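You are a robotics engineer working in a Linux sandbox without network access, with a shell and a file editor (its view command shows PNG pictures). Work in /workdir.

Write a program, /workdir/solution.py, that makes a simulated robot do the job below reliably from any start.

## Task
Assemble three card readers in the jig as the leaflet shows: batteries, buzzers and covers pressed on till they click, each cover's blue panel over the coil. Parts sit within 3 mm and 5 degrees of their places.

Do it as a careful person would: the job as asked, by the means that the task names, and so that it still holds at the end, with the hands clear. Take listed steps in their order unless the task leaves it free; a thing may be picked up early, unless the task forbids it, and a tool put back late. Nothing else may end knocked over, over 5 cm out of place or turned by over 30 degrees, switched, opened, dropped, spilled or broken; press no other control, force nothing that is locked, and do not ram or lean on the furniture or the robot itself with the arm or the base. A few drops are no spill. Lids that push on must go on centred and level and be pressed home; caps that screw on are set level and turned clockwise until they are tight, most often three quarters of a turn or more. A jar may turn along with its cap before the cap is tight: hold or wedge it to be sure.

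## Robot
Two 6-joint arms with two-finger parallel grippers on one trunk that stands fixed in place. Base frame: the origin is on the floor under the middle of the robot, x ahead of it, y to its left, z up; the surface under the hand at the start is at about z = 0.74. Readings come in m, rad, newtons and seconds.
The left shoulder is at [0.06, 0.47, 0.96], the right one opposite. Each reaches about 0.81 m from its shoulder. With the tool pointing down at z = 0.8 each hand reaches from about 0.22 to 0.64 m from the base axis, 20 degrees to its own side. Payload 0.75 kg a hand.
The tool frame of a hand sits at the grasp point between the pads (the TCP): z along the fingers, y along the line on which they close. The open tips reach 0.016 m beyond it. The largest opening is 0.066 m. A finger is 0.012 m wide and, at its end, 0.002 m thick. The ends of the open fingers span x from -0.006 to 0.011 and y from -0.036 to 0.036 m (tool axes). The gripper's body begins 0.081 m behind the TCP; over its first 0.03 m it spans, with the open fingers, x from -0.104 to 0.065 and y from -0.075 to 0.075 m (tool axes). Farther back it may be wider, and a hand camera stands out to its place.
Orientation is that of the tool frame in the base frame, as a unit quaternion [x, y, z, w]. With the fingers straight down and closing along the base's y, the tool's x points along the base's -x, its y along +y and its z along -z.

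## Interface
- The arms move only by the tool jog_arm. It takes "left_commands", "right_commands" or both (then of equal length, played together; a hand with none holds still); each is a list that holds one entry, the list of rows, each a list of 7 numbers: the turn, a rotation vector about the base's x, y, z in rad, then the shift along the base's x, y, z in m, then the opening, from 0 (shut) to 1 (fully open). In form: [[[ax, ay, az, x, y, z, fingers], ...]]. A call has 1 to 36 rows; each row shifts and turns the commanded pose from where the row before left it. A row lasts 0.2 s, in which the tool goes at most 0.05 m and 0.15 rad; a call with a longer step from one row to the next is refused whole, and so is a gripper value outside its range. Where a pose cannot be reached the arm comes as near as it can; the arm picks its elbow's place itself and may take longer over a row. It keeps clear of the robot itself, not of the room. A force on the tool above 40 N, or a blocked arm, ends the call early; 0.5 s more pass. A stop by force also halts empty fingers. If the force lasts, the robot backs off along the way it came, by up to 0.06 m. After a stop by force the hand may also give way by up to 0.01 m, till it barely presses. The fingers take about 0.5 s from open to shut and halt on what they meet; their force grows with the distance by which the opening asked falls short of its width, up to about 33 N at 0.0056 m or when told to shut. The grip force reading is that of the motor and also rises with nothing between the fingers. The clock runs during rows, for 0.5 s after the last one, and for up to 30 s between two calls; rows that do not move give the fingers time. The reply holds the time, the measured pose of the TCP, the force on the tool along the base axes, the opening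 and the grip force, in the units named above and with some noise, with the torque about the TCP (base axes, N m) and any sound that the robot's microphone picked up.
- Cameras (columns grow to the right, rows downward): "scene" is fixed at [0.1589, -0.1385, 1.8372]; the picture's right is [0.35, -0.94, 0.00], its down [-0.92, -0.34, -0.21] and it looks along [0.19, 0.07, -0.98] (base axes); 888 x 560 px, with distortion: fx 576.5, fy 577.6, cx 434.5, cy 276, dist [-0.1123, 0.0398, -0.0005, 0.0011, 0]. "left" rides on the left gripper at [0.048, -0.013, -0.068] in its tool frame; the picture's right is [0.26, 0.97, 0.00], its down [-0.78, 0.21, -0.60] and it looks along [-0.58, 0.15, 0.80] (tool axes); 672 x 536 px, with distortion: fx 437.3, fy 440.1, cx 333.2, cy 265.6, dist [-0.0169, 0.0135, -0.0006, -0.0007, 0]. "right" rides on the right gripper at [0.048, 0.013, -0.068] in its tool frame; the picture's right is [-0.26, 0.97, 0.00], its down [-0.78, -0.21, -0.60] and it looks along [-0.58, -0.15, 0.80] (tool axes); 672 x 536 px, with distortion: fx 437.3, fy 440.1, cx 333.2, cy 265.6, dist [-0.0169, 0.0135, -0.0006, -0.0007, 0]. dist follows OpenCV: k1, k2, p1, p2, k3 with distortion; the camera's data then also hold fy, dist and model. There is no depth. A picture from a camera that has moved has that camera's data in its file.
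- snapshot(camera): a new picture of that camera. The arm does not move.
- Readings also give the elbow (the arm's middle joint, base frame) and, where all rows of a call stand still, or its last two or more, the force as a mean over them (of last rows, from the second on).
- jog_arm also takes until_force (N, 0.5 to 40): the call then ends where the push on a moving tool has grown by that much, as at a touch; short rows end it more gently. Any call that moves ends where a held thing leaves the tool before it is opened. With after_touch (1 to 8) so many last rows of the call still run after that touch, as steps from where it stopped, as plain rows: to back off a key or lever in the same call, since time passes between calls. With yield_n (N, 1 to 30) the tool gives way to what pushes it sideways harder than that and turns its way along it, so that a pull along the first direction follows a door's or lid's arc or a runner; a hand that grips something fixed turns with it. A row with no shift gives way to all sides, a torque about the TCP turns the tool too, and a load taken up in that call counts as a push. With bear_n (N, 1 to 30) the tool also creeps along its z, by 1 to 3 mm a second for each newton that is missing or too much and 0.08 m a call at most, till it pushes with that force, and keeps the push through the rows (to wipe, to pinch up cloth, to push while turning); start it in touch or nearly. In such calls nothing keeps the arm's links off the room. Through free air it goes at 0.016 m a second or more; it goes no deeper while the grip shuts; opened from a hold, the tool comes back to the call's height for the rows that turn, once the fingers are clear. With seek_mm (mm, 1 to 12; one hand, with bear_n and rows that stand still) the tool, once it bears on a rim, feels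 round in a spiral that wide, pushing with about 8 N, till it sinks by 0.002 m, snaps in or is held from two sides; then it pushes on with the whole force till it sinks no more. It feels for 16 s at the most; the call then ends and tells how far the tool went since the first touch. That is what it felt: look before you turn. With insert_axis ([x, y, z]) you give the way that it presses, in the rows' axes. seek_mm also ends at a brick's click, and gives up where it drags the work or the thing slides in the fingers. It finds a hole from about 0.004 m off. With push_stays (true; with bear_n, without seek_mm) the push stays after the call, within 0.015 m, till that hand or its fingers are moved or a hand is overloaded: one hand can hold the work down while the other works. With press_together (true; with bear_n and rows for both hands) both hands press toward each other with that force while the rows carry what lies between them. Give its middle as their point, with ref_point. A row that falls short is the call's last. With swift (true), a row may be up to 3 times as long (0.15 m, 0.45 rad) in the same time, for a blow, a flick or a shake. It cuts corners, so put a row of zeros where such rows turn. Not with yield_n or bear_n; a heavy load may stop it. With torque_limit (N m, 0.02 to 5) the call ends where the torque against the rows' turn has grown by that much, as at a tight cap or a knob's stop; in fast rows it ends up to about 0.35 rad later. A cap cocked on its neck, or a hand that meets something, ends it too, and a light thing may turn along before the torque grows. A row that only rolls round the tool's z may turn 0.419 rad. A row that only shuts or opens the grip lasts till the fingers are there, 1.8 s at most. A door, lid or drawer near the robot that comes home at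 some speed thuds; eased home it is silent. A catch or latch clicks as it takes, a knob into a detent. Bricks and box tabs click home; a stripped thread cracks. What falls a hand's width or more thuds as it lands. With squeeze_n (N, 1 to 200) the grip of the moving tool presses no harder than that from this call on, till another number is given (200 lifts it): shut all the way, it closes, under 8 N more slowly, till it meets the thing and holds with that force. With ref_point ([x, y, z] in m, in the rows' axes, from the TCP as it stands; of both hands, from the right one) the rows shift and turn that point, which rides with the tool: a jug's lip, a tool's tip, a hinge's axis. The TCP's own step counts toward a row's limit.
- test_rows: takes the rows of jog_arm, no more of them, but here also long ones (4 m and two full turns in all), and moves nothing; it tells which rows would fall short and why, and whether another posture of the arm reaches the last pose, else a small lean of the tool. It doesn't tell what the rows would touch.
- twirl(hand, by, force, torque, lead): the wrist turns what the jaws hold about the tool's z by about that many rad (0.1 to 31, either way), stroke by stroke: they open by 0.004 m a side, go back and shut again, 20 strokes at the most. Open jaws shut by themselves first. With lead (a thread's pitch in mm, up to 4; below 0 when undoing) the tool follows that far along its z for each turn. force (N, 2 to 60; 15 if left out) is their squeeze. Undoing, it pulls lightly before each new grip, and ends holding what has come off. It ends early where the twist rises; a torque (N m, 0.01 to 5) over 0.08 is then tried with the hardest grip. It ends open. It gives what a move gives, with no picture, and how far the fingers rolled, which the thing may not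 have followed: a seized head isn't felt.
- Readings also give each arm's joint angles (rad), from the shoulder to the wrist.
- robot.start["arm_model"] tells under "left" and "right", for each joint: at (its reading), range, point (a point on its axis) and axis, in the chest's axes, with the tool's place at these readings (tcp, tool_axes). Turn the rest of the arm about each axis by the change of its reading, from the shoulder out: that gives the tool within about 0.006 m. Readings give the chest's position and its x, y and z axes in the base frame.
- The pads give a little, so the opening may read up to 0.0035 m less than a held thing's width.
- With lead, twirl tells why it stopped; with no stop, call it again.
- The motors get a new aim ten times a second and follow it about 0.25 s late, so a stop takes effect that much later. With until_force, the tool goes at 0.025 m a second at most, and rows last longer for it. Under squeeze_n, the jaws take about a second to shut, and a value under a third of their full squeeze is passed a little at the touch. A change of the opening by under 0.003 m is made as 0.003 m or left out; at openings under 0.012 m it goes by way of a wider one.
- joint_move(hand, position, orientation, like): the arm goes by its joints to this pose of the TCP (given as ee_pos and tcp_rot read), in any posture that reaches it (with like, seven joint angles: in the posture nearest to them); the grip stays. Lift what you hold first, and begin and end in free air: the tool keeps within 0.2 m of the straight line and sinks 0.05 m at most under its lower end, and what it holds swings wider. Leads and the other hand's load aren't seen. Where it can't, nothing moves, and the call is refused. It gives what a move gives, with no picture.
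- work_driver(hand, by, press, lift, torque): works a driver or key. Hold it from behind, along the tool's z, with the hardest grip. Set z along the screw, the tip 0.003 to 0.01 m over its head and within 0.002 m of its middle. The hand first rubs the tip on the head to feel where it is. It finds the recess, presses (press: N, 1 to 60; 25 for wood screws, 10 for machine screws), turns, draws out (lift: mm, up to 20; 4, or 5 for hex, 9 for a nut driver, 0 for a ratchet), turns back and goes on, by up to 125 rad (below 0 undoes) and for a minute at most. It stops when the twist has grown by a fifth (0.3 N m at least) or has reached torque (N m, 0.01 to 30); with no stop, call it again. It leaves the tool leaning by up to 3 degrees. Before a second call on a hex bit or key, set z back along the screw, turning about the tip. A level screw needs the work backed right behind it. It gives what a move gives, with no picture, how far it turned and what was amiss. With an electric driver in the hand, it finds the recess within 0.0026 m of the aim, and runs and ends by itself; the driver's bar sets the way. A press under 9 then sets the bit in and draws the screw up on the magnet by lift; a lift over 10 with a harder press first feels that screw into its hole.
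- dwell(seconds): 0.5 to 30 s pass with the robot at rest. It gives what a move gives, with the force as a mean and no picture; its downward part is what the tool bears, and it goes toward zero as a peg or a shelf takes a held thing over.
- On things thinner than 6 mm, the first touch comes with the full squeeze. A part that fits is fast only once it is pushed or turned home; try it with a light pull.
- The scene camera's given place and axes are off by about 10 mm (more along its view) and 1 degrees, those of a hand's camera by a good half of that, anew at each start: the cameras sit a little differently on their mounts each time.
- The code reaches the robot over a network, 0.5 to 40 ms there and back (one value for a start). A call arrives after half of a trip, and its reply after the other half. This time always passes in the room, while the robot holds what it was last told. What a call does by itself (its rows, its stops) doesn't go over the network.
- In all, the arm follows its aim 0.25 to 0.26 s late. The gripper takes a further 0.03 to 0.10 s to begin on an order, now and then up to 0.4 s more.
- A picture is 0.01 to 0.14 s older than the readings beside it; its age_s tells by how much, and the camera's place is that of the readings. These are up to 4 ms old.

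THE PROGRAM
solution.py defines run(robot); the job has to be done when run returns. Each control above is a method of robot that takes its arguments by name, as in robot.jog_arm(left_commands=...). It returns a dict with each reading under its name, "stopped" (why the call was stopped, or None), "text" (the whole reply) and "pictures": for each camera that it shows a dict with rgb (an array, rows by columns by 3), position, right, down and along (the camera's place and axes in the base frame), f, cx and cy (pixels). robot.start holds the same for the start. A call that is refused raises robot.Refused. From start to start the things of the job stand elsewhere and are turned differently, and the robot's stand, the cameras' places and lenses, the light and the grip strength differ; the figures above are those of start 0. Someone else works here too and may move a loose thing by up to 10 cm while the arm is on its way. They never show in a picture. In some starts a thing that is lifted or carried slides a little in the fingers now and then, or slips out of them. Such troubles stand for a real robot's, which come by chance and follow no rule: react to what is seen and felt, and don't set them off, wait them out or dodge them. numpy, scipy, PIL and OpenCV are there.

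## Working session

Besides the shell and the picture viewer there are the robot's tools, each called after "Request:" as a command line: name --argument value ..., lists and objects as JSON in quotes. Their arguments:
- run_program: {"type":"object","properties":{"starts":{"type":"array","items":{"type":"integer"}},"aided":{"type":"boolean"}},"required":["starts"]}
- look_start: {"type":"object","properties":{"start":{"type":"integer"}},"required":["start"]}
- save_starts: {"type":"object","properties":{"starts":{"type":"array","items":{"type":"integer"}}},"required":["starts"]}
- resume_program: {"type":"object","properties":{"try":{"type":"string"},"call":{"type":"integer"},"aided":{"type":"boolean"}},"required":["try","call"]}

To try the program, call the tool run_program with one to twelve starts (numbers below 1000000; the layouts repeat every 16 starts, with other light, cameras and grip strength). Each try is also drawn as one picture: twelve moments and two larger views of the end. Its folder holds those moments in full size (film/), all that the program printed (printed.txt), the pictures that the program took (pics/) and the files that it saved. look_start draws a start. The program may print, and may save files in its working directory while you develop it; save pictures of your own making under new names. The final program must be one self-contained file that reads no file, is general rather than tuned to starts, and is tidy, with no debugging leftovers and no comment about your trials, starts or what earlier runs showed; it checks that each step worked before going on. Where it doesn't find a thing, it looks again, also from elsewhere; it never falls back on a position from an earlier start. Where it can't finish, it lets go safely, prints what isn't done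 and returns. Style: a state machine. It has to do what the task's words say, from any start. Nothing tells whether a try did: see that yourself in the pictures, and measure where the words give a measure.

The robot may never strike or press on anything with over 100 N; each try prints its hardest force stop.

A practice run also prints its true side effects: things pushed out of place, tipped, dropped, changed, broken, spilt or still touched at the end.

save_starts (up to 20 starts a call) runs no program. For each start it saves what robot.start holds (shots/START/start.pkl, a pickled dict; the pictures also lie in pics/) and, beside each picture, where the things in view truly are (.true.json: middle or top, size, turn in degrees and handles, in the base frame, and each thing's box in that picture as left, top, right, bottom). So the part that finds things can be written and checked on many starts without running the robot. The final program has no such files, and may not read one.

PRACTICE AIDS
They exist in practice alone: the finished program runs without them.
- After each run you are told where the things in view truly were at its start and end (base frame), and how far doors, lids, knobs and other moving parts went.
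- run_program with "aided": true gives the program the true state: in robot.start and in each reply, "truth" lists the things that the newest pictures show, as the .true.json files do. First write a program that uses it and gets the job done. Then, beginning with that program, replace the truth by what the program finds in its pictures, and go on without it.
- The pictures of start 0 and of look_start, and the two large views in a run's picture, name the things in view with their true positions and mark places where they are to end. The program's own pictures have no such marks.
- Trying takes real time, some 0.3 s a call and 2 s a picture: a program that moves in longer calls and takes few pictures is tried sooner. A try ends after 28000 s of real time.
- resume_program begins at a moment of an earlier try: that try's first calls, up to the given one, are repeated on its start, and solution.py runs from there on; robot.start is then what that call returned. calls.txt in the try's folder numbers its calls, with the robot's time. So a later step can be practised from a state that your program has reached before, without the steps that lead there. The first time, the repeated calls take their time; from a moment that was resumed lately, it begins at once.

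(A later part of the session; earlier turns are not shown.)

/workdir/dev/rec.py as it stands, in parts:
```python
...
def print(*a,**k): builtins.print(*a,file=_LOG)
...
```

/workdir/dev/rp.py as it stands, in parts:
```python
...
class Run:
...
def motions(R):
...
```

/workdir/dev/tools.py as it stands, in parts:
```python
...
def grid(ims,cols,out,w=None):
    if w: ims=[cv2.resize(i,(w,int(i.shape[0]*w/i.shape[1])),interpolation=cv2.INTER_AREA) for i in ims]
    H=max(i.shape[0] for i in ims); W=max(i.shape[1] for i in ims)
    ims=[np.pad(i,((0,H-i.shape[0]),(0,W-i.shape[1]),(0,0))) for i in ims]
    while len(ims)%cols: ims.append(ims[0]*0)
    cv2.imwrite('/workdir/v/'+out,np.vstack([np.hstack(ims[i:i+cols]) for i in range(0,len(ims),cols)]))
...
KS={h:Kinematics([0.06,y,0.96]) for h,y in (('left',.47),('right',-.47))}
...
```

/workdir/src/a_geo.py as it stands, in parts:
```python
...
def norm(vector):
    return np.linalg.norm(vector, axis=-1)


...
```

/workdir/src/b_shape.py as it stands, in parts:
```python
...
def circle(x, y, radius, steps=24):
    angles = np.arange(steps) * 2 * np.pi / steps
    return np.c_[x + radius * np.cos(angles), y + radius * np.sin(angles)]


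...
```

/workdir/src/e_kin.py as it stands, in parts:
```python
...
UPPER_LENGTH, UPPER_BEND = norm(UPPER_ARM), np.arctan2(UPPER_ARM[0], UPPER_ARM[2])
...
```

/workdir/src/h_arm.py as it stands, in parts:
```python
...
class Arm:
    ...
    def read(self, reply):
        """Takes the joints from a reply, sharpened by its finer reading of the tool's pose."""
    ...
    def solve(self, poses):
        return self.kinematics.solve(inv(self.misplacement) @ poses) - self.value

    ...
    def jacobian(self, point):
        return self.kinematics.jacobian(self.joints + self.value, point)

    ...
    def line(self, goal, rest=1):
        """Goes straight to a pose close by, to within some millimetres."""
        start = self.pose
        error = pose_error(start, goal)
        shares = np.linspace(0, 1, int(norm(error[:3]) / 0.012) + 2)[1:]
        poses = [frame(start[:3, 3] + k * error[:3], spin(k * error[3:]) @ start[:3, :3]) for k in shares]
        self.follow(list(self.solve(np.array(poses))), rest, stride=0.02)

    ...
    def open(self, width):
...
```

```bash
cd /workdir && ./pl 012_start7 | cut -c1-150 | tail -n +331 | grep -v -E '^ (line|look|open|held)' | head -230 | tr '\n' '|' | sed 's/| /;/g; s/|/\n/g'; echo; echo ======; ./pl 012_start4 | cut -c1-150 | awk '/#470/{f=1} f' | grep -v -E '^ (line|look|open|held)' | tr '\n' '|' | sed 's/| /;/g; s/|/\n/g' | tail -75
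```

```text
[#594 707s] INSPECT ;offset [-0.2 0.1 1.5 0.6 0.8 -0.8]
[#595 707s] PRESS ;lower 4 h-0.2 [-0.7 -0.3 0.2 0.0 -0.2 -0.6];lower 5 h5.0 [0.7 0.2 -5.0 0.0 0.0 -0.6];lean 7 [0.5 -0.5 1.1] [6.3 4.3 15.4];#607 None ['heard: snap'];lean 12 [0.4 -0.7 0.3] [2.6 1.7 17.1]
choose: no way to bring a battery to its place
[#611 728s] RECOVER 
choose: no way to bring a battery to its place
[#613 733s] RECOVER ;unseen #616 buzz(487,-449)
choose: no way to bring a battery to its place
[#616 739s] RECOVER 
choose: no way to bring a battery to its place
[#618 744s] RECOVER 
choose: no way to bring a battery to its place
[#620 749s] RECOVER 
choose: no way to bring a battery to its place
[#622 756s] RECOVER 
choose: no way to bring a battery to its place
[#624 760s] RECOVER 
choose: no way to bring a battery to its place
[#626 766s] RECOVER 
choose: no way to bring a battery to its place
[#629 775s] RECOVER 
choose: no way to bring a battery to its place
[#631 779s] RECOVER 
choose: no way to bring a battery to its place
[#633 784s] RECOVER 
choose: no way to bring a battery to its place
[#636 789s] RECOVER 
choose: no way to bring a battery to its place
[#638 794s] RECOVER ;unseen #640 buzz(488,-449)
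choose: no way to bring a battery to its place
[#640 798s] RECOVER ;unseen #642 batt(476,-220)
choose: no way to bring a battery to its place
[#642 804s] RECOVER 
choose: no way to bring a battery to its place
[#644 810s] RECOVER 
choose: no way to bring a battery to its place
[#647 816s] RECOVER 
choose: no way to bring a battery to its place
[#649 821s] RECOVER 
[#649 821s] APPROACH right batt(635,-401) pitch -10 -> nest 0 cost 0.1
[#652 831s] GRIP ;lower 5 h-0.1 [-1.0 -0.2 0.1 0.0 -0.1 -0.1];lower 0 h0.1 [-1.0 -0.2 -0.1 0.0 -0.1 -0.1];lower 4 h-4.1 [4.4 -0.1 4.1 -0.0 -0.7 -0.1]
[#666 841s] BRING 
[#666 841s] PUT_ASIDE 
[#667 843s] SET_DOWN ;lower 8 h-0.0 [0.1 -0.2 0.0 0.1 0.7 -0.4];lower 6 h2.4 [-2.2 -0.3 -2.4 0.0 0.9 -0.4]
[#685 856s] APPROACH right batt(612,-439) pitch -10 -> nest 0 cost 2.1
[#687 858s] GRIP ;lower 7 h0.2 [-0.1 0.6 -0.2 -0.2 1.3 -0.5];lower 0 h-0.4 [0.3 0.5 0.4 -0.2 1.3 -0.5];lower 3 h0.2 [-0.3 0.0 -0.2 -0.3 1.2 -0.5]
[#702 869s] BRING 
[#703 874s] INSERT ;lower 7 h4.8 [-0.2 -0.6 -4.4 0.3 -0.4 -0.6];lower 4 h-1.3 [-0.5 0.0 1.3 -0.2 0.4 -0.2];lower 5 h2.3 [1.5 0.5 -2.8 -0.6 0.5 -0.2]
[#725 892s] INSPECT ;offset [-0.3 0.1 1.1 0.5 0.7 -0.1]
[#726 892s] PRESS ;lower 7 h-0.8 [0.7 -0.6 0.8 -0.5 0.7 -1.0];lower 6 h5.4 [-0.7 -0.2 -5.8 -0.6 0.9 -1.0];lean 7 [0.8 0.9 0.6] [9.5 8.1 13.9];#742 None ['heard: snap'];lean 12 [1.3 0.7 -0.1] [1.5 2.2 16.1]
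[#743 910s] APPROACH right buzz(487,-449) pitch 0 -> nest 1 cost 0.3
[#745 915s] GRIP ;lower 5 h-0.3 [-0.5 -0.5 0.3 -0.0 -1.0 -1.4];lower 0 h-0.3 [-0.6 -0.4 0.3 0.0 -1.0 -0.5];lower 3 h0.2 [0.2 -0.3 -0.2 -0.0 -0.2 -0.6]
[#758 925s] BRING 
[#759 927s] INSERT ;lower 5 h0.0 [0.7 0.5 -0.0 0.5 -0.6 -0.4];lower 2 h0.3 [0.2 0.4 -0.3 -0.0 0.1 -0.1];lower 9 h1.9 [-0.4 -0.9 -1.9 -0.6 0.7 -0.1]
[#781 946s] INSPECT ;offset [0.3 -0.2 0.2 0.1 0.4 0.0]
[#782 946s] PRESS ;lower 6 h-0.7 [0.5 -0.2 0.7 0.3 -0.3 -0.8];lower 5 h5.3 [-0.2 -1.0 -5.4 0.3 -0.3 -0.9];#795 None ['heard: snap'];lean 7 [-0.2 -0.1 -0.6] [4.0 4.4 17.7]
[#796 960s] APPROACH right buzz(384,-133) pitch 0 -> nest 2 cost 0.3
[#798 963s] GRIP ;lower 7 h-0.1 [0.1 -0.1 0.1 -0.5 0.5 -0.1];lower 0 h-0.5 [0.8 0.3 0.5 -0.6 0.4 0.6];lower 4 h-0.8 [0.8 -0.0 0.8 -0.4 0.3 0.4]
[#814 976s] BRING 
[#815 979s] INSERT ;lower 3 h-0.8 [0.7 -0.3 0.8 0.2 -0.3 -0.3];lower 4 h-1.1 [0.5 0.1 1.1 0.1 -0.1 -0.4];lower 8 h1.5 [-0.6 -0.1 -1.5 -0.4 0.6 -0.4]
[#836 996s] INSPECT ;offset [0.3 -0.2 0.3 0.3 0.6 -0.0]
[#837 996s] PRESS ;lower 4 h-0.5 [0.2 0.1 0.5 0.1 -0.2 -0.3];lower 5 h5.5 [-1.2 -0.4 -5.6 0.1 -0.2 -0.3];#848 None ['heard: snap'];lean 7 [0.4 1.2 -0.5] [7.1 4.5 15.4]
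[#849 1008s] APPROACH right buzz(324,-290) pitch -5 -> nest 0 cost 0.3
[#851 1010s] GRIP ;lower 5 h0.4 [-0.1 0.4 -0.4 -0.4 0.4 1.4];lower 2 h0.6 [-0.4 -0.4 -0.6 -0.6 0.9 -0.8];lower 3 h-0.1 [0.0 -0.7 0.1 -0.3 0.4 -0.8]
[#867 1022s] BRING 
[#868 1026s] INSERT ;lower 5 h-1.5 [0.5 0.1 1.5 0.6 -0.7 -0.6];lower 1 h0.1 [0.2 0.2 -0.1 -0.0 0.1 -0.3];lower 8 h1.4 [-0.8 -1.0 -1.6 -1.0 0.9 -0.1]
[#888 1043s] INSPECT ;offset [-0.2 0.5 -0.3 0.0 1.0 -0.0]
[#889 1043s] PRESS ;lower 5 h0.5 [-0.2 -0.5 -0.5 0.7 -0.8 -0.5];lower 5 h6.2 [-0.1 -0.1 -6.1 0.7 -0.7 -0.5];#901 None ['heard: snap'];lean 7 [1.1 -0.2 -0.9] [-5.7 -5.5 13.2]
[#902 1056s] PREVIEW ;unseen #904 chas(507,-233)
[#904 1063s] APPROACH right cove(432,-349) pitch 0 -> nest 1 cost 0.0
[#906 1067s] GRIP ;lower 3 h0.1 [0.5 0.2 -0.1 0.4 -0.7 -0.6];lower 0 h0.1 [0.4 0.2 -0.1 0.4 -0.7 -0.6];lower 4 h-0.2 [0.1 0.4 0.2 0.4 -0.9 -0.8]
[#918 1076s] BRING 
[#919 1080s] INSERT ;lower 6 h-0.4 [0.3 -0.3 0.4 0.0 0.3 -0.9];lower 5 h-1.8 [-0.5 -0.1 1.8 -0.4 0.6 -0.1];lower 10 h3.0 [-2.1 -0.9 -3.0 -0.9 1.1 0.1]
[#946 1101s] INSPECT ;unseen #947 chas(507,-142);unseen #947 cove(507,-142);unseen #949 chas(507,-142);unseen #949 chas(506,-233);offset [-0.6 0.8 1.9 -0.7 -1.0 -0.5]
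[#949 1102s] PRESS ;lower 4 h9.1 [-0.3 -0.2 -9.0 -0.1 0.2 -0.2];lower 8 h3.7 [3.1 2.0 -4.0 -0.1 0.2 -0.2];lean 7 [1.5 -2.2 0.3] [-0.6 -0.5 15.1];#964 None ['heard: snap'];lean 12 [1.3 -1.7 -0.7] [-6.0 -3.6 18.7]
[#965 1119s] PREVIEW 
[#967 1122s] APPROACH right cove(497,-564) pitch 0 -> nest 2 cost 0.0
[#969 1126s] GRIP ;lower 5 h-0.3 [0.8 0.3 0.3 -0.0 0.4 -0.0];lower 0 h-0.4 [0.9 0.3 0.4 -0.0 0.5 -0.0];lower 5 h-1.1 [0.3 -0.2 1.1 0.0 0.6 -0.3]
[#984 1138s] BRING 
[#985 1142s] INSERT ;unseen #986 jig(507,-142);lower 4 h0.2 [0.1 0.2 -0.2 0.3 -0.5 -0.6];unseen #992 jig(507,-142);lower 7 h0.4 [-0.1 -0.1 -0.4 0.1 -0.2 -0.1];lower 10 h2.9 [-1.8 -0.7 -2.9 -0.5 1.1 -0.2]
[#1012 1162s] INSPECT ;unseen #1013 chas(506,-233);offset [-0.4 1.3 1.3 0.1 -0.2 0.4]
[#1013 1162s] PRESS ;lower 7 h-0.0 [-0.1 -0.2 0.0 0.4 -0.6 -0.4];lower 6 h4.5 [-1.7 -0.6 -4.6 0.3 -0.3 -0.2];lean 7 [-0.7 3.0 0.5] [6.4 2.7 17.8];lean 12 [-0.5 2.9 0.3] [-0.1 0.7 21.1];#1030 None ['heard: snap'];lean 16 [-0.4 2.6 -0.6] [-7.2 -3.4 22.4]
[#1031 1179s] PREVIEW 
[#1033 1186s] APPROACH right cove(372,-566) pitch -35 -> nest 0 cost 1.3
[#1036 1201s] GRIP ;lower 4 h8.0 [-6.8 2.2 -10.5 -0.1 -0.0 -0.2];lower 1 h0.5 [-0.3 0.1 -0.5 0.1 -0.3 -0.3];lower 6 h0.3 [-1.2 0.0 -0.3 -0.8 -1.3 -0.3]
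[#1053 1215s] BRING 
[#1055 1228s] INSERT ;lower 7 h-2.5 [0.5 0.5 2.5 0.5 -0.4 -0.3];lower 6 h0.3 [0.3 0.0 -0.3 0.1 -0.3 -0.3];lower 11 h2.8 [-1.1 -1.2 -2.8 -0.1 0.2 -0.3]
[#1084 1250s] INSPECT ;unseen #1085 chas(507,-52);offset [-1.0 0.9 1.3 0.2 -0.1 0.3]
[#1085 1250s] PRESS ;lower 4 h-0.2 [0.7 -0.4 0.2 0.4 -0.4 -0.6];lower 6 h4.6 [-0.7 -0.0 -5.0 0.0 0.1 -0.7];lean 7 [-0.8 1.6 0.8] [-2.4 -2.7 14.9];#1100 None ['heard: snap'];lean 12 [0.3 0.5 -0.3] [4.2 4.0 18.3]
[#1101 1267s] FINISH 
[#1102 1273s] REPORT 
All three card readers are assembled.
END t=1273 calls=1102 cpu=154

======
[#636 701s] INSPECT ;offset [-0.0 2.2 5.0 8.5 3.9 -0.1]
[#637 701s] PRESS ;lower 8 h0.5 [0.4 -0.3 -0.5 -0.8 -0.4 0.5];lower 4 h7.1 [1.3 -1.0 -2.9 -0.8 -0.6 0.5];lean 7 [-1.5 -2.2 1.0] [-0.4 -0.6 11.6];#652 None ['heard: snap'];lean 12 [-0.8 -1.8 -0.0] [11.0 -10.1 16.6]
[#653 717s] APPROACH right batt(325,165) pitch 35 -> nest 1 cost 2.3
[#656 727s] GRIP ;lower 6 h0.5 [0.4 0.4 -0.5 0.3 -0.1 -0.3];lower 0 h0.3 [0.0 0.4 -0.3 0.5 -0.2 -0.2];lower 2 h0.3 [-0.3 0.4 -0.3 0.9 -0.4 -0.2]
[#669 737s] BRING 
[#670 740s] INSERT ;lower 8 h-3.3 [-0.0 -0.5 3.3 -0.4 0.3 0.4];lower 2 h-0.3 [0.3 0.1 0.3 -0.2 0.3 0.6];lower 9 h2.4 [-0.7 0.1 -2.7 -0.5 1.1 0.0]
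[#694 762s] INSPECT ;offset [-0.5 -2.4 0.4 -1.6 0.4 0.7]
[#695 762s] PRESS ;lower 3 h0.0 [0.4 -0.1 -0.0 0.5 -0.8 -0.2];lower 4 h5.7 [-0.1 -0.2 -5.7 0.1 -0.5 -0.1];lean 7 [1.1 1.0 0.4] [-0.8 -1.4 13.1];#705 None ['heard: snap'];lean 12 [1.5 0.5 -0.3] [0.2 0.3 16.8]
[#706 776s] APPROACH right buzz(326,-34) pitch 0 -> nest 2 cost 0.3
[#708 779s] GRIP ;lower 4 h-1.2 [0.3 0.5 1.2 0.1 -0.1 0.4];lower 2 h-0.2 [-0.1 0.6 0.2 -0.2 0.2 -0.0];lower 6 h0.6 [-0.1 -0.7 -0.6 -1.2 0.8 0.0]
[#727 794s] BRING 
[#728 797s] INSERT ;lower 5 h0.2 [0.2 0.8 -0.2 0.4 -0.5 0.3];lower 4 h1.3 [0.6 -0.4 -0.0 0.1 -0.3 0.5];lower 6 h2.0 [-2.2 -1.1 -2.0 0.1 -0.2 0.3]
[#748 813s] INSPECT ;offset [0.1 -0.3 0.3 -0.5 1.1 0.2]
[#749 813s] PRESS ;lower 5 h6.9 [1.1 0.8 -2.8 -0.3 -0.1 0.2];lower 8 h5.6 [1.4 3.1 -5.7 -0.3 -0.1 0.5];#764 None ['heard: snap'];lean 7 [3.9 -1.6 -0.6] [5.1 3.5 14.0]
[#765 828s] APPROACH right buzz(512,-468) pitch 15 -> nest 1 cost 0.6
[#767 835s] GRIP ;lower 3 h0.4 [-0.7 -0.4 -0.4 0.3 -0.3 -0.3];lower 0 h0.4 [-0.9 -0.4 -0.4 0.3 -0.3 -0.1];lower 3 h0.1 [1.3 -0.2 -0.1 0.4 0.0 -0.2]
[#779 845s] BRING 
[#780 849s] INSERT ;unseen #781 batt(523,-112);lower 5 h-0.6 [-0.4 0.3 0.6 0.6 -0.9 0.2];unseen #789 batt(523,-112);lower 2 h-1.9 [0.4 0.3 1.9 0.2 -0.2 0.0];lower 5 h5.0 [-1.1 -1.1 -5.1 -0.2 0.4 0.0];unseen #799 batt(523,-112);offset [-0.4 1.0 3.5 0.3 0.0 0.1];unseen #801 batt(523,-112);lower 2 h-3.9 [0.9 0.3 3.9 -0.3 0.2 -0.2];unseen #805 batt(523,-112);lower 1 h0.0 [0.2 0.1 -0.0 -0.4 0.3 -0.2];lower 6 h2.3 [-0.0 0.5 -2.4 -1.0 0.9 0.1]
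[#814 880s] INSPECT ;offset [0.2 0.6 0.5 -0.1 -0.6 -0.0]
[#815 880s] PRESS ;lower 4 h-2.2 [0.6 0.5 2.2 0.4 -0.3 -0.2];lower 6 h5.6 [-1.0 -0.8 -5.6 0.3 -0.2 -0.2];#827 None ['heard: snap'];lean 7 [-0.4 1.3 -0.3] [-4.4 -3.7 14.3]
[#828 893s] APPROACH right buzz(451,-427) pitch -35 -> nest 0 cost 1.3
[#830 897s] GRIP ;lower 4 h-0.4 [-0.1 -0.3 0.4 -0.1 -1.2 0.1];lower 0 h-0.6 [-0.2 -0.3 0.6 -0.1 -1.1 0.1];lower 4 h0.6 [-0.1 -0.2 -0.6 -0.1 -0.5 0.2]
[#843 907s] BRING 
[#844 914s] INSERT ;unseen #845 chas(552,-36);lower 5 h1.2 [-1.0 -1.1 -3.1 0.6 -0.4 -0.1];unseen #852 chas(552,-36);lower 3 h0.1 [-0.1 -0.2 -0.1 0.6 -0.5 -0.1];lower 9 h1.7 [-1.1 -0.5 -1.8 0.1 0.1 -0.2]
[#866 933s] INSPECT ;unseen #867 chas(552,-36);unseen #867 buzz(520,-49);offset [-0.5 0.0 0.0 0.0 -0.5 0.0]
[#867 933s] PRESS ;lower 7 h-0.8 [0.1 -0.7 0.8 -0.5 0.6 0.3];lower 5 h6.0 [-0.9 -0.2 -5.8 -0.8 1.0 0.2];lean 7 [1.3 0.1 -0.2] [-2.6 -3.2 14.5];lean 12 [1.7 -0.2 -0.4] [-2.2 -1.2 19.0];lean 16 [2.3 -0.5 -0.5] [-1.3 -2.2 24.6];lean 20 [3.2 -1.5 -0.1] [-3.8 -3.2 27.8];lean 24 [3.1 -1.5 -0.2] [5.4 5.2 31.3];lean 28 [3.2 -1.5 -0.2] [12.0 13.0 34.2]
[#888 957s] INSPECT ;offset [-0.3 0.1 -0.2 1.2 0.0 -0.0]
[#889 957s] PRESS ;lower 5 h-0.9 [-0.5 0.2 0.9 0.1 -0.3 0.2];lower 4 h7.3 [-1.4 -1.9 -7.1 -0.2 0.1 0.3];lean 7 [-1.1 0.2 0.4] [4.7 5.1 13.6];lean 12 [0.1 -0.8 0.4] [0.2 -0.4 17.9];lean 16 [0.5 -0.6 0.3] [-0.3 -0.1 23.2];lean 20 [0.9 -1.0 0.2] [3.1 2.5 26.1];lean 24 [1.4 -1.3 0.2] [8.9 8.3 29.7];#905 stopped in row 4 (right hand): the force on the tool passed its limit at 40 N (the readings are from after the stop); the commanded pose is now 
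press: the right arm was stopped: stopped in row 4 (right hand): the force on the tool passed its limit at 40 N (the readings are from after the stop)
[#905 974s] RECOVER 
[#909 979s] INSPECT ;offset [-0.2 0.6 0.2 3.7 0.4 -0.1]
[#911 980s] PREVIEW ;unseen #913 batt(522,-112)
[#913 984s] APPROACH right cove(477,-254) pitch -10 -> nest 2 cost 0.1
[#915 991s] GRIP ;lower 3 h13.0 [2.5 1.5 -14.6 -0.1 0.0 0.4];lower 3 h14.9 [3.4 1.8 -15.8 -0.0 -0.2 0.4];lower 3 h34.2 [3.3 1.9 -35.1 -0.0 -0.2 0.4]
grip: the fingers do not get down beside the cover
[#926 999s] RECOVER 
[#930 1002s] PREVIEW ;unseen #932 chas(553,-125)
[#932 1011s] APPROACH right cove(427,-525) pitch -10 -> nest 2 cost 0.1
[#934 1017s] GRIP ;lower 6 h0.1 [-1.3 0.2 -0.1 0.1 0.8 0.4];lower 0 h-0.1 [-0.9 0.1 0.1 -0.0 0.8 0.4];lower 4 h0.1 [0.1 -0.3 -0.1 0.2 0.9 0.6]
[#949 1028s] BRING 
[#950 1033s] INSERT ;lower 6 h-1.6 [-0.4 -0.3 1.6 0.1 -0.6 -0.1];lower 3 h1.7 [-0.5 -0.4 -2.4 0.2 -0.6 -0.1];lower 10 h2.8 [-1.1 -0.9 -2.8 -0.3 0.4 -0.2]
[#974 1053s] INSPECT ;unseen #975 chas(553,-125);offset [-0.7 0.3 1.4 0.4 0.2 0.3]
[#975 1053s] PRESS ;lower 6 h-0.8 [0.4 0.8 0.8 -0.3 0.2 0.2];lower 6 h4.5 [1.3 1.2 -4.9 -0.6 0.6 0.4];lean 7 [1.0 -1.6 0.8] [-0.3 -0.8 10.4];lean 12 [1.4 -1.6 0.4] [7.8 5.8 16.7];#991 None ['heard: snap'];lean 16 [1.9 -1.8 0.1] [2.1 0.6 18.1]
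[#992 1070s] PREVIEW 
[#994 1073s] APPROACH right cove(602,-416) pitch -30 -> nest 1 cost 1.0
[#997 1084s] GRIP ;lower 4 h-0.1 [-1.1 0.2 0.1 0.4 0.1 -0.2];lower 0 h-0.1 [-1.2 0.1 0.1 0.4 0.1 -0.2];lower 6 h-1.4 [0.0 -0.6 1.4 0.4 0.1 -0.3]
[#1012 1097s] BRING 
[#1014 1106s] INSERT ;lower 9 h-2.7 [0.7 0.1 2.7 0.1 -0.2 0.1];lower 2 h0.6 [-0.4 -0.2 -0.6 -0.2 -0.0 0.1];lower 9 h2.5 [-1.7 -1.7 -2.5 -0.1 0.1 0.2]
[#1039 1126s] INSPECT ;unseen #1040 chas(552,-36);offset [-1.4 1.0 1.2 0.1 0.1 0.1]
[#1040 1126s] PRESS ;lower 12 h2.7 [-0.6 0.5 -2.0 -0.5 0.4 0.3];lower 7 h5.0 [-1.1 -1.2 -4.8 -1.1 1.1 0.3];lean 7 [-1.5 1.3 0.8] [3.4 3.8 13.1];lean 12 [-0.8 -0.1 0.5] [1.9 2.5 17.4];#1063 None ['heard: snap'];lean 16 [-0.4 -0.1 -0.2] [17.4 15.3 19.0]
[#1064 1150s] APPROACH right cove(478,-254) pitch 0 -> spot [390.0 -80.0] cost 8.6
[#1066 1157s] GRIP ;lower 4 h-0.3 [0.2 -0.1 0.3 0.5 -0.5 -0.1];lower 0 h-0.4 [-0.1 -0.8 0.4 0.3 -0.5 -0.1];lower 4 h0.2 [0.5 1.7 -0.2 0.4 -0.7 0.2]
[#1079 1168s] BRING 
[#1080 1172s] SET_DOWN ;lower 5 h-0.6 [0.4 1.1 0.6 0.5 -0.5 0.0];lower 7 h1.5 [-0.3 -0.2 -1.5 0.1 -0.0 0.1]
[#1096 1184s] PREVIEW 
[#1099 1195s] APPROACH left cove(390,-80) pitch -25 -> nest 0 cost 2.6
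[#1102 1206s] GRIP ;lower 7 h-0.1 [-0.3 -0.9 0.1 -1.2 -0.9 -0.2];lower 0 h-0.2 [-0.3 -1.0 0.2 -1.2 -0.8 -0.2];lower 6 h15.1 [1.1 -0.6 -14.7 -1.4 -1.0 -0.3]
grip: the fingers do not get down beside the cover
[#1117 1217s] RECOVER 
[#1121 1220s] PREVIEW 
[#1124 1231s] APPROACH left cove(390,-80) pitch -25 -> nest 0 cost 4.6
[#1127 1242s] GRIP ;lower 6 h-0.6 [0.4 0.2 0.6 -0.9 -0.6 -0.4];lower 0 h-0.8 [0.6 0.1 0.8 -0.9 -0.6 -0.3];lower 3 h20.8 [1.9 -1.5 -10.6 -1.5 -1.0 -0.3]
grip: the fingers do not get down beside the cover
[#1138 1250s] RECOVER 
[#1142 1254s] PREVIEW 
[#1145 1266s] APPROACH left cove(390,-80) pitch -25 -> nest 0 cost 6.6
[#1148 1277s] GRIP ;lower 3 h-0.4 [1.0 0.6 0.4 -0.9 -0.4 0.2];lower 1 h-1.2 [1.0 0.6 1.2 -0.8 -0.2 0.3];lower 5 h-0.7 [-0.6 0.6 0.7 -0.7 -0.2 0.3]
[#1162 1288s] BRING 
[#1164 1299s] INSERT ;lower 9 h-3.5 [0.5 -0.5 3.5 -0.3 -0.2 -0.2];lower 18 h-5.5 [-0.2 -0.8 5.5 0.2 0.4 -0.1];lower 4 h2.5 [-0.7 -0.5 -2.7 -0.1 0.4 0.0]
[#1200 1326s] INSPECT ;unseen #1201 chas(551,54);offset [-0.5 0.7 1.1 0.5 -0.0 -0.0]
[#1201 1326s] PRESS ;lower 11 h-1.2 [1.0 -0.4 1.2 0.2 0.1 -0.3];lower 6 h9.4 [-0.0 -0.0 -5.4 0.4 0.4 -0.1];lean 7 [-1.5 -0.8 -0.3] [-0.1 1.0 13.2];lean 12 [-2.3 -0.9 -0.9] [7.8 -6.0 15.2];#1222 None ['heard: snap'];lean 16 [-2.6 -1.3 -1.2] [4.7 -5.4 16.5]
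[#1223 1348s] FINISH 
[#1224 1353s] REPORT 
All three card readers are assembled.
END t=1353 calls=1224 cpu=117
```

```bash
cd /workdir && cat > dev/r1.py <<'E'
exec(open('/workdir/dev/rp.py').read())
A=[]
for run in ('012_start0','012_start8','012_start4','012_start7'):
    R=Run(run)
    for m in motions(R):
        m['run']=run; m['force']=R.by[m['n']]['reply'][m['h']+'_force']; m['stopped']=R.by[m['n']]['reply']['stopped'] or 'out of reach' in R.by[m['n']]['reply']['text']; A.append(m)
pickle.dump(A,open('/workdir/dev/mot12.pkl','wb')); print(len(A))
E
python3 dev/r1.py && cat > dev/r2.py <<'E'
exec(open('/workdir/dev/rp.py').read())
import matplotlib
E
python3 -c "import matplotlib" ; cat dev/tools.py | head -60
```

```text
2814
import sys,os,pickle,json,glob,time
for _f in sorted(glob.glob('/workdir/src/*.py')):
    exec(compile(open(_f).read(),_f,'exec'))
np.set_printoptions(precision=3,suppress=True,linewidth=200)
def loadlog(run): return pickle.load(open(glob.glob(f'/workdir/runs/{run}*/log.pkl')[0],'rb'))
def loadstart(i): return pickle.load(open(f'/workdir/shots/{i}/start.pkl','rb'))
def toolpose(l,h): return frame(l[h+'_ee_pos'],Rotation.from_quat(l[h+'_tcp_rot']).as_matrix())
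def draw(view,items,f=2,crop=None,flip=True):
    """items: list of (pixels, colour)"""
    im=cv2.resize(view.rgb[:,:,::-1],None,fx=f,fy=f,interpolation=cv2.INTER_CUBIC)
    for px,col in items:
        for p in (px+0.5)*f-0.5:
            if np.all(np.abs(p)<5000): cv2.circle(im,(int(round(p[0]*16)),int(round(p[1]*16))),14,col,-1,cv2.LINE_AA,4)
    if crop is not None:
        x0,y0,x1,y1=(np.array(crop)*f).astype(int); im=im[max(y0,0):y1,max(x0,0):x1]
    return np.ascontiguousarray(im[::-1,::-1]) if flip else im
def grid(ims,cols,out,w=None):
    if w: ims=[cv2.resize(i,(w,int(i.shape[0]*w/i.shape[1])),interpolation=cv2.INTER_AREA) for i in ims]
    H=max(i.shape[0] for i in ims); W=max(i.shape[1] for i in ims)
    ims=[np.pad(i,((0,H-i.shape[0]),(0,W-i.shape[1]),(0,0))) for i in ims]
    while len(ims)%cols: ims.append(ims[0]*0)
    cv2.imwrite('/workdir/v/'+out,np.vstack([np.hstack(ims[i:i+cols]) for i in range(0,len(ims),cols)]))
def ortho(view,pose,z,x0,x1,y0,y1,s=10,ticks=5):
    """rectified picture of plane z (mm) of the shape frame; pose = shape in camera"""
    X,Y=np.meshgrid(np.arange(x0*s,x1*s)/s,np.arange(y1*s,y0*s,-1)/s)
    px=view.pixels(carry(pose,np.stack([X,Y,np.full_like(X,z)],-1)*MM))
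    im=cv2.remap(view.rgb[:,:,::-1],px.astype(np.float32),None,cv2.INTER_CUBIC)
    for x in range(int(np.ceil(x0/ticks))*ticks,x1,ticks):
        for y in range(int(np.ceil(y0/ticks))*ticks,y1,ticks):
            cv2.circle(im,((x-x0)*s,(y1-y)*s),1,(0,0,255),-1)
        if x%(2*ticks)==0: cv2.putText(im,str(x),((x-x0)*s-8,12),0,0.45,(0,0,255))
    for y in range(int(np.ceil(y0/ticks))*ticks,y1,ticks):
        if y%(2*ticks)==0: cv2.putText(im,str(y),(0,(y1-y)*s+4),0,0.45,(0,0,255))
    return im
def bundle(build,params,free,views,poses,reaches=(8,5,3,3,2),occl=None,prior=0.3,pitch=5,verbose=True,anchor=None,air=False):
    """joint fit of shape parameters and per-view poses"""
    params=dict(params); poses=list(poses)
    for reach in reaches:
        shape=build(params); obs=[]
        for k,v in enumerate(views):
            o=Outline(v,[(shape,poses[k])]+(occl[k] if occl else []),0,pitch); f_,n_,w_=o.match(v,poses[k],reach); obs.append((o,f_,n_,w_*o.open_air if air else w_))
        for it in range(3):
            shape=build(params); alt=[build({**params,n:params[n]+0.01}) for n in free]
            n=len(free)+6*len(views); H=np.zeros((n,n)); g=np.zeros(n); ms=[]
            for k,v in enumerate(views):
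                o,found,nor,w=obs[k]
                P=shape.along(o.edge,o.fraction)[0]
                miss,J=edge_terms(v,poses[k],P,found,nor)
                Jp=np.array([((a.along(o.edge,o.fraction)[0]-P)*J[:,:3]).sum(1)/0.01 for a in alt]).reshape(len(free),len(P)).T
                w=w/(1+(miss/(0.25*reach))**2)**1.5; A=np.c_[Jp,J]; ix=np.r_[:len(free),len(free)+6*k+np.arange(6)]
                H[np.ix_(ix,ix)]+=A.T@(A*w[:,None]); g[ix]+=A.T@(w*miss); ms.append((len(miss),np.mean((np.abs(miss)<1)&(obs[k][3]>0.1))))
            H[np.diag_indices(n)]+=np.r_[np.full(len(free),1/prior**2),np.tile([1e4]*3+[300]*3,len(views))]
            if anchor is not None:
                for k in range(len(views)):
                    ix=len(free)+6*k+np.arange(6); wv=1/np.array(anchor[1])**2; H[ix,ix]+=wv; g[ix]+=wv*six_of(inv(anchor[0][k])@poses[k])
            d=-np.linalg.solve(H,g)
            for i,nm in enumerate(free): params[nm]+=d[i]
            for k in range(len(views)): poses[k]=poses[k]@step(d[len(free)+6*k:][:6])
    if verbose:
        sd=np.sqrt(np.diag(np.linalg.inv(H)))Traceback (most recent call last):
  File "<string>", line 1, in <module>
    import matplotlib
ModuleNotFoundError: No module named 'matplotlib'
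```

```bash
cd /workdir && cat >> dev/tools.py <<'E'
def scatter(series,title='',w=480,h=330,xl=None,yl=None):
    """series: list of (x,y,bgr)"""
    X=np.concatenate([s[0] for s in series]); Y=np.concatenate([s[1] for s in series])
    xl=xl or (X.min(),X.max()); yl=yl or (np.percentile(Y,0.5),np.percentile(Y,99.5)); im=np.full((h,w,3),255,np.uint8)
    fx=lambda x:(40+(w-50)*(x-xl[0])/(xl[1]-xl[0])); fy=lambda y:(h-20-(h-40)*(y-yl[0])/(yl[1]-yl[0]))
    def ticks(a,b):
        s=10**np.floor(np.log10((b-a)/4)); s*=min((1,2,5,10),key=lambda k:abs((b-a)/(s*k)-6)); return np.arange(np.ceil(a/s)*s,b,s)
    for t in ticks(*xl): cv2.line(im,(int(fx(t)),20),(int(fx(t)),h-20),(225,225,225)); cv2.putText(im,'%.3g'%t,(int(fx(t))-10,h-6),0,0.38,(0,0,0))
    for t in ticks(*yl): cv2.line(im,(40,int(fy(t))),(w-10,int(fy(t))),(225,225,225)); cv2.putText(im,'%.3g'%round(t,9),(2,int(fy(t))+4),0,0.38,(0,0,0))
    for s in series:
        P=np.c_[fx(np.asarray(s[0])),fy(np.asarray(s[1]))].clip(-1e4,1e4).astype(int)
        for p in P: cv2.circle(im,tuple(map(int,p)),1 if len(s)<4 else 2,s[2],-1)
        if len(s)>3: cv2.polylines(im,[P.astype(np.int32)],False,s[2])
    cv2.putText(im,title,(45,14),0,0.5,(0,0,0)); return im
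E
cat > dev/r2.py <<'E'
exec(open('/workdir/dev/rp.py').read())
A=[m for m in pickle.load(open('/workdir/dev/mot12.pkl','rb')) if not m['stopped'] and m['state'] in('grip','insert','set_down') and m['rows']==1 and norm(m['aim']-m['aim0'])>1e-4]
q=np.array([m['q'] for m in A]); d=(q-np.array([m['aim'] for m in A]))*1e3; dq=(q-np.array([m['q0'] for m in A]))*1e3
l1=0.62*np.sin(q[:,1]+UPPER_BEND)+0.38*np.sin(q[:,1]+q[:,2]); l2=np.sin(q[:,1]+q[:,2])
ims=[]
for j,x in enumerate([l1,l1,l2,q[:,3],q[:,4],q[:,5]]):
    p=dq[:,j]>1.5; n=dq[:,j]<-1.5; z=~p&~n
    ims.append(scatter([(x[z],d[z,j],(190,190,190)),(x[p],d[p,j],(0,0,255)),(x[n],d[n,j],(255,0,0))],'joint %d red=moved+ blue=moved-'%j))
grid(ims,3,'a.png')
E
python3 dev/r2.py
```

```text
(no output)
```

View /workdir/v/a.png

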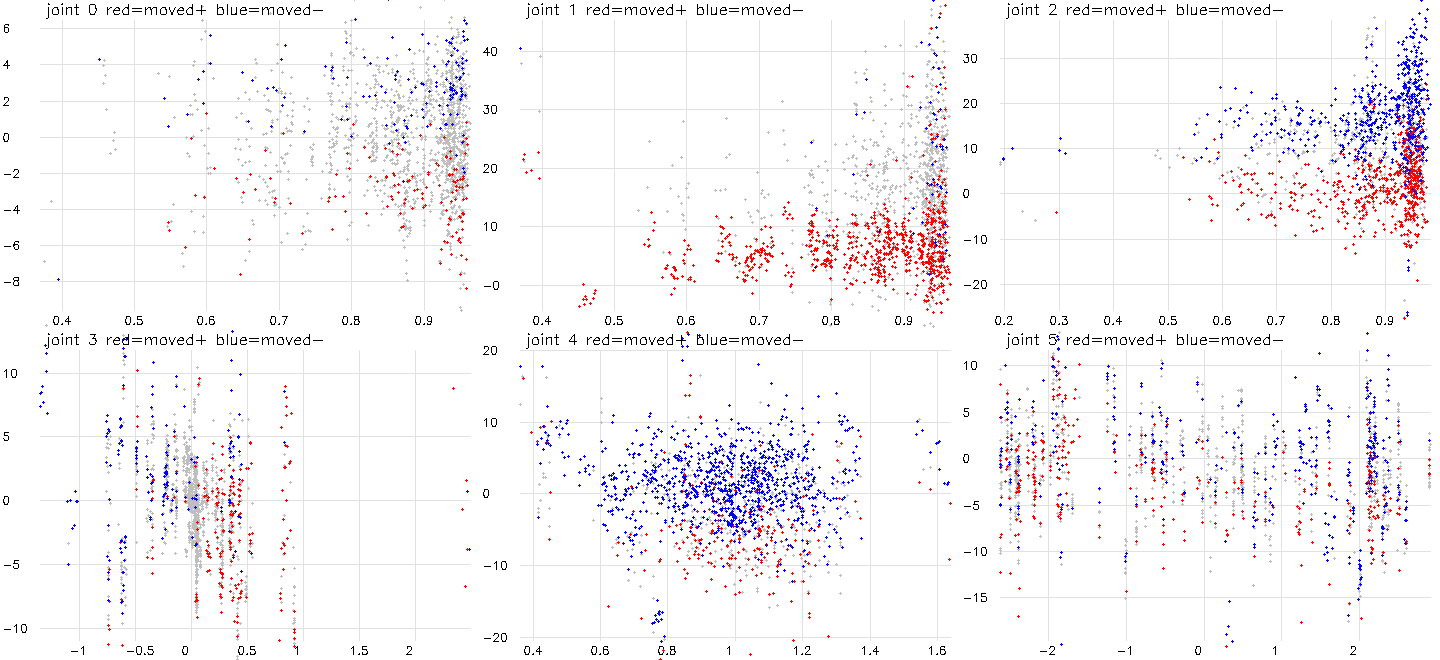

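```bash
cd /workdir && cat > dev/r1.py <<'E'
exec(open('/workdir/dev/rp.py').read())
A=[]
for run in ('012_start0','012_start8','012_start4','012_start7'):
    R=Run(run); last={}
    for m in motions(R):
        r=R.by[m['n']]['reply']; h=m['h']
        m['run']=run; m['w']=np.r_[r[h+'_force'],r[h+'_torque']]; m['tau']=KS[h].jacobian(m['q']).T@m['w']; m['tau0']=last.get(h,m['tau']); last[h]=m['tau']; m['width']=r[h+'_gripper_width']
        m['stopped']=r['stopped'] or 'out of reach' in r['text']; A.append(m)
pickle.dump(A,open('/workdir/dev/mot12.pkl','wb')); print(len(A)); print(R.log[20]['reply']['text'])
E
python3 dev/r1.py; cat > dev/r2.py <<'E'
exec(open('/workdir/dev/rp.py').read())
A=[m for m in pickle.load(open('/workdir/dev/mot12.pkl','rb')) if not m['stopped'] and m['state'] in('grip',) and m['rows']==1 and norm(m['aim']-m['aim0'])>1e-4]
q=np.array([m['q'] for m in A]); d=np.array([m['tau'] for m in A]); dq=(q-np.array([m['q0'] for m in A]))*1e3
l1=0.62*np.sin(q[:,1]+UPPER_BEND)+0.38*np.sin(q[:,1]+q[:,2]); l2=np.sin(q[:,1]+q[:,2])
ims=[]
for j,x in enumerate([l1,l1,l2,q[:,3],q[:,4],q[:,5]]):
    p=dq[:,j]>1.5; n=dq[:,j]<-1.5; z=~p&~n
    ims.append(scatter([(x[z],d[z,j],(190,190,190)),(x[p],d[p,j],(0,0,255)),(x[n],d[n,j],(255,0,0))],'joint %d red=moved+ blue=moved-'%j))
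grid(ims,3,'a.png')
E
python3 dev/r2.py
```

```text
2814
t: 52.4
left_ee_pos: [0.5071, 0.0642, 0.778]
left_tcp_rot: [0.992, -0.095, 0.077, 0.003]
left_force: [6.1, -5.2, -0.4]
left_mean force: [5.91, -5.21, -0.4]
left_torque: [-0.05, 0.05, 0.03]
left_gripper_width: 0.0661
left_grip_force: 0.0
left_joint angles: [0.768, 1.051, 0.0, 0.798, -0.099, 1.169, -2.532]
left_elbow: [0.269, 0.269, 1.0579]
right_ee_pos: [0.2808, -0.4636, 0.9683]
right_tcp_rot: [0.034, 0.999, 0.025, -0.004]
right_force: [2.6, 0.3, 0.6]
right_mean force: [2.33, -0.24, 0.1]
right_torque: [-0.03, 0.03, 0.03]
right_gripper_width: 0.0661
right_grip_force: 0.0
right_joint angles: [-0.016, -0.407, 0.0, 2.286, 0.052, 1.269, 0.035]
right_elbow: [-0.004, -0.4691, 1.2589]
left joints allow a turn about the tool's z of: [0.524, -5.585]
chest position: [0.0, -0.0001, 0.9599]
chest axes: [[1.0, 0.0, 0.0], [0.0, 1.0, 0.0], [0.0, 0.0, 1.0]]
```

View /workdir/v/a.png

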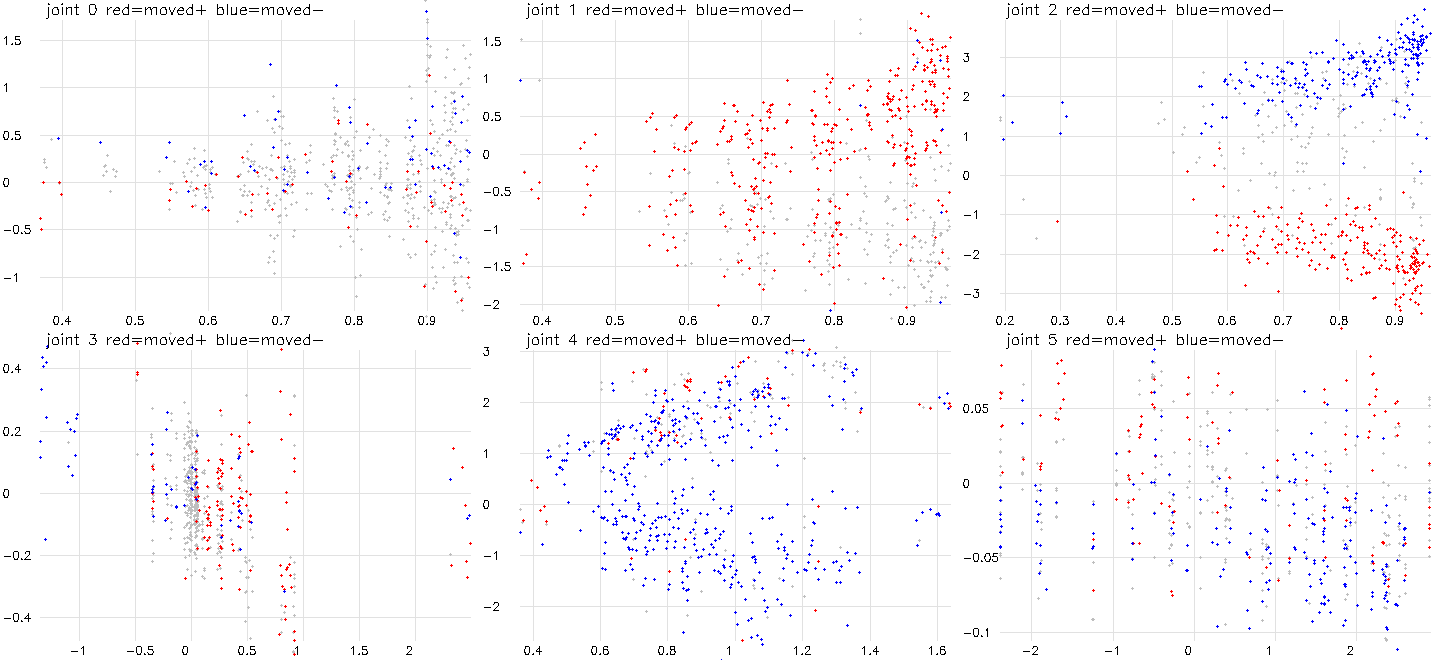

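```bash
cd /workdir && cat > dev/r2.py <<'E'
exec(open('/workdir/dev/rp.py').read())
A=[m for m in pickle.load(open('/workdir/dev/mot12.pkl','rb')) if not m['stopped'] and m['state'] in('grip',) and m['rows']==1 and norm(m['aim']-m['aim0'])>1e-4]
def taus(m):
    J=KS[m['h']].jacobian(m['q']); P=J[:3]; w=m['w']
    wr=J[3:,3:].T@w[3:]
    return np.r_[np.linalg.solve(P[:,:3],P@P.T@w[:3]),wr]
q=np.array([m['q'] for m in A]); d=np.array([taus(m) for m in A]); dq=(q-np.array([m['q0'] for m in A]))*1e3
l1=0.62*np.sin(q[:,1]+UPPER_BEND)+0.38*np.sin(q[:,1]+q[:,2]); l2=np.sin(q[:,1]+q[:,2])
ims=[]
for j,x in enumerate([l1,l1,l2,q[:,3],q[:,4],q[:,5]]):
    p=dq[:,j]>1.5; n=dq[:,j]<-1.5; z=~p&~n
    ims.append(scatter([(x[z],d[z,j],(190,190,190)),(x[p],d[p,j],(0,0,255)),(x[n],d[n,j],(255,0,0))],'joint %d red=moved+ blue=moved-'%j))
grid(ims,3,'a.png')
E
python3 dev/r2.py
```

```text
(no output)
```

View /workdir/v/a.png

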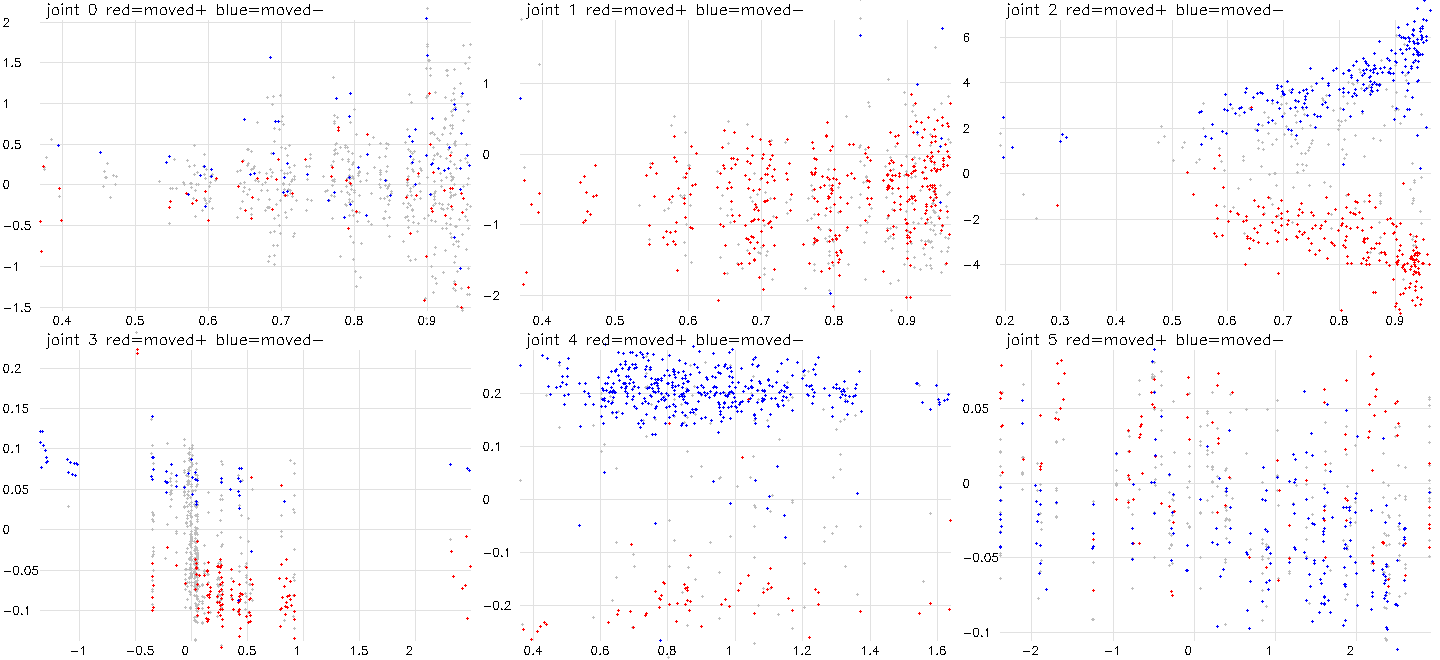

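```bash
cd /workdir && cat > dev/r2.py <<'E'
exec(open('/workdir/dev/rp.py').read())
A=[m for m in pickle.load(open('/workdir/dev/mot12.pkl','rb')) if not m['stopped'] and m['state'] in('grip','approach','preview','bring','survey')]
def taus(m):
    J=KS[m['h']].jacobian(m['q']); P=J[:3]; w=m['w']
    return np.r_[np.linalg.solve(P[:,:3],P@P.T@w[:3]),P[:,:3].T@w[:3]]
q=np.array([m['q'] for m in A]); T=np.array([taus(m) for m in A]); dq=(q-np.array([m['q0'] for m in A]))*1e3; d=(q-np.array([m['aim'] for m in A]))*1e3
one=np.array([m['rows']==1 for m in A])
ims=[]
for k in range(6):
    j=k%3; x=d[:,j]
    p=dq[:,j]>1.5; n=dq[:,j]<-1.5; z=~p&~n
    ims.append(scatter([(x[z],T[z,k],(190,190,190)),(x[p],T[p,k],(0,0,255)),(x[n],T[n,k],(255,0,0))],'joint %d tau vs d, hyp %d'%(j,k//3),xl=np.percentile(x,[.5,99.5])))
grid(ims,3,'a.png')
E
python3 dev/r2.py
```

```text
Traceback (most recent call last):
  File "/workdir/dev/r2.py", line 12, in <module>
    ims.append(scatter([(x[z],T[z,k],(190,190,190)),(x[p],T[p,k],(0,0,255)),(x[n],T[n,k],(255,0,0))],'joint %d tau vs d, hyp %d'%(j,k//3),xl=np.percentile(x,[.5,99.5])))
               ~~~~~~~^^^^^^^^^^^^^^^^^^^^^^^^^^^^^^^^^^^^^^^^^^^^^^^^^^^^^^^^^^^^^^^^^^^^^^^^^^^^^^^^^^^^^^^^^^^^^^^^^^^^^^^^^^^^^^^^^^^^^^^^^^^^^^^^^^^^^^^^^^^^^^^^^^
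  File "<string>", line 113, in scatter
ValueError: The truth value of an array with more than one element is ambiguous. Use a.any() or a.all()
```

View /workdir/v/a.png

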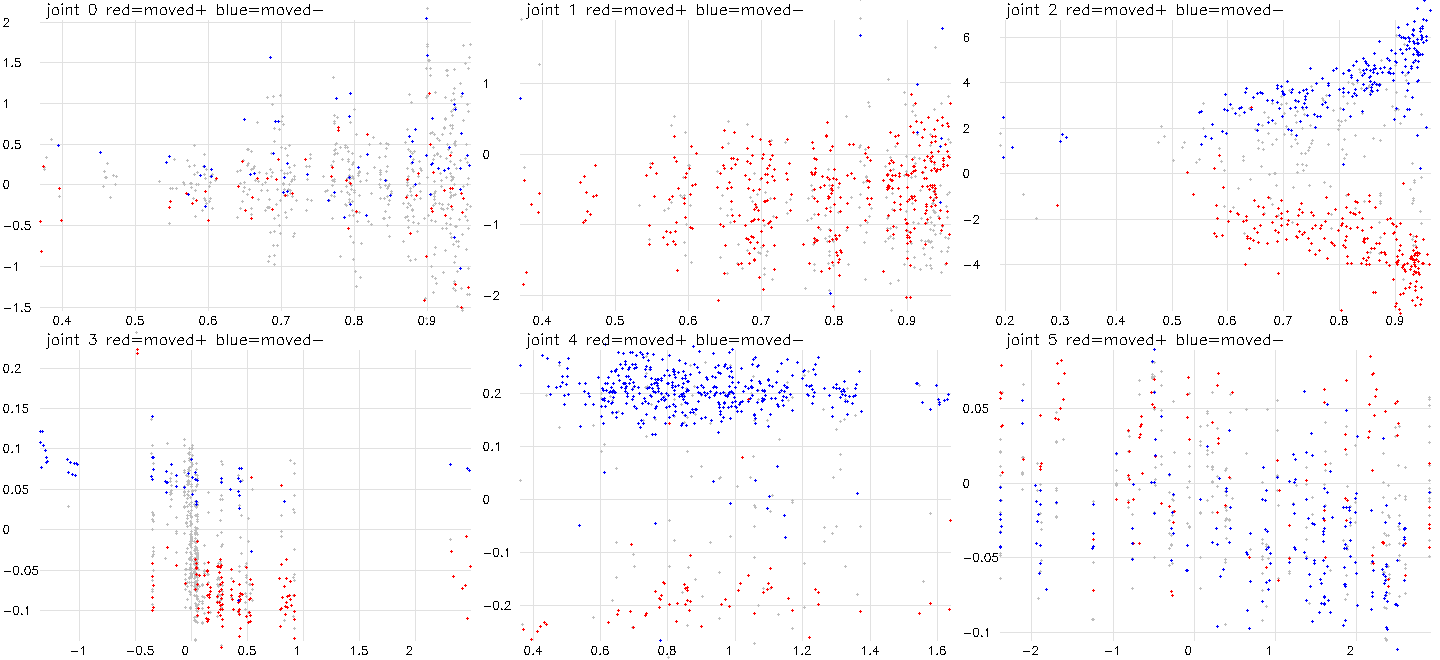

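```bash
cd /workdir && sed -i 's/xl=np.percentile(x,\[.5,99.5\])/xl=tuple(np.percentile(x,[.5,99.5]))/' dev/r2.py && python3 dev/r2.py
```

```text
(no output)
```

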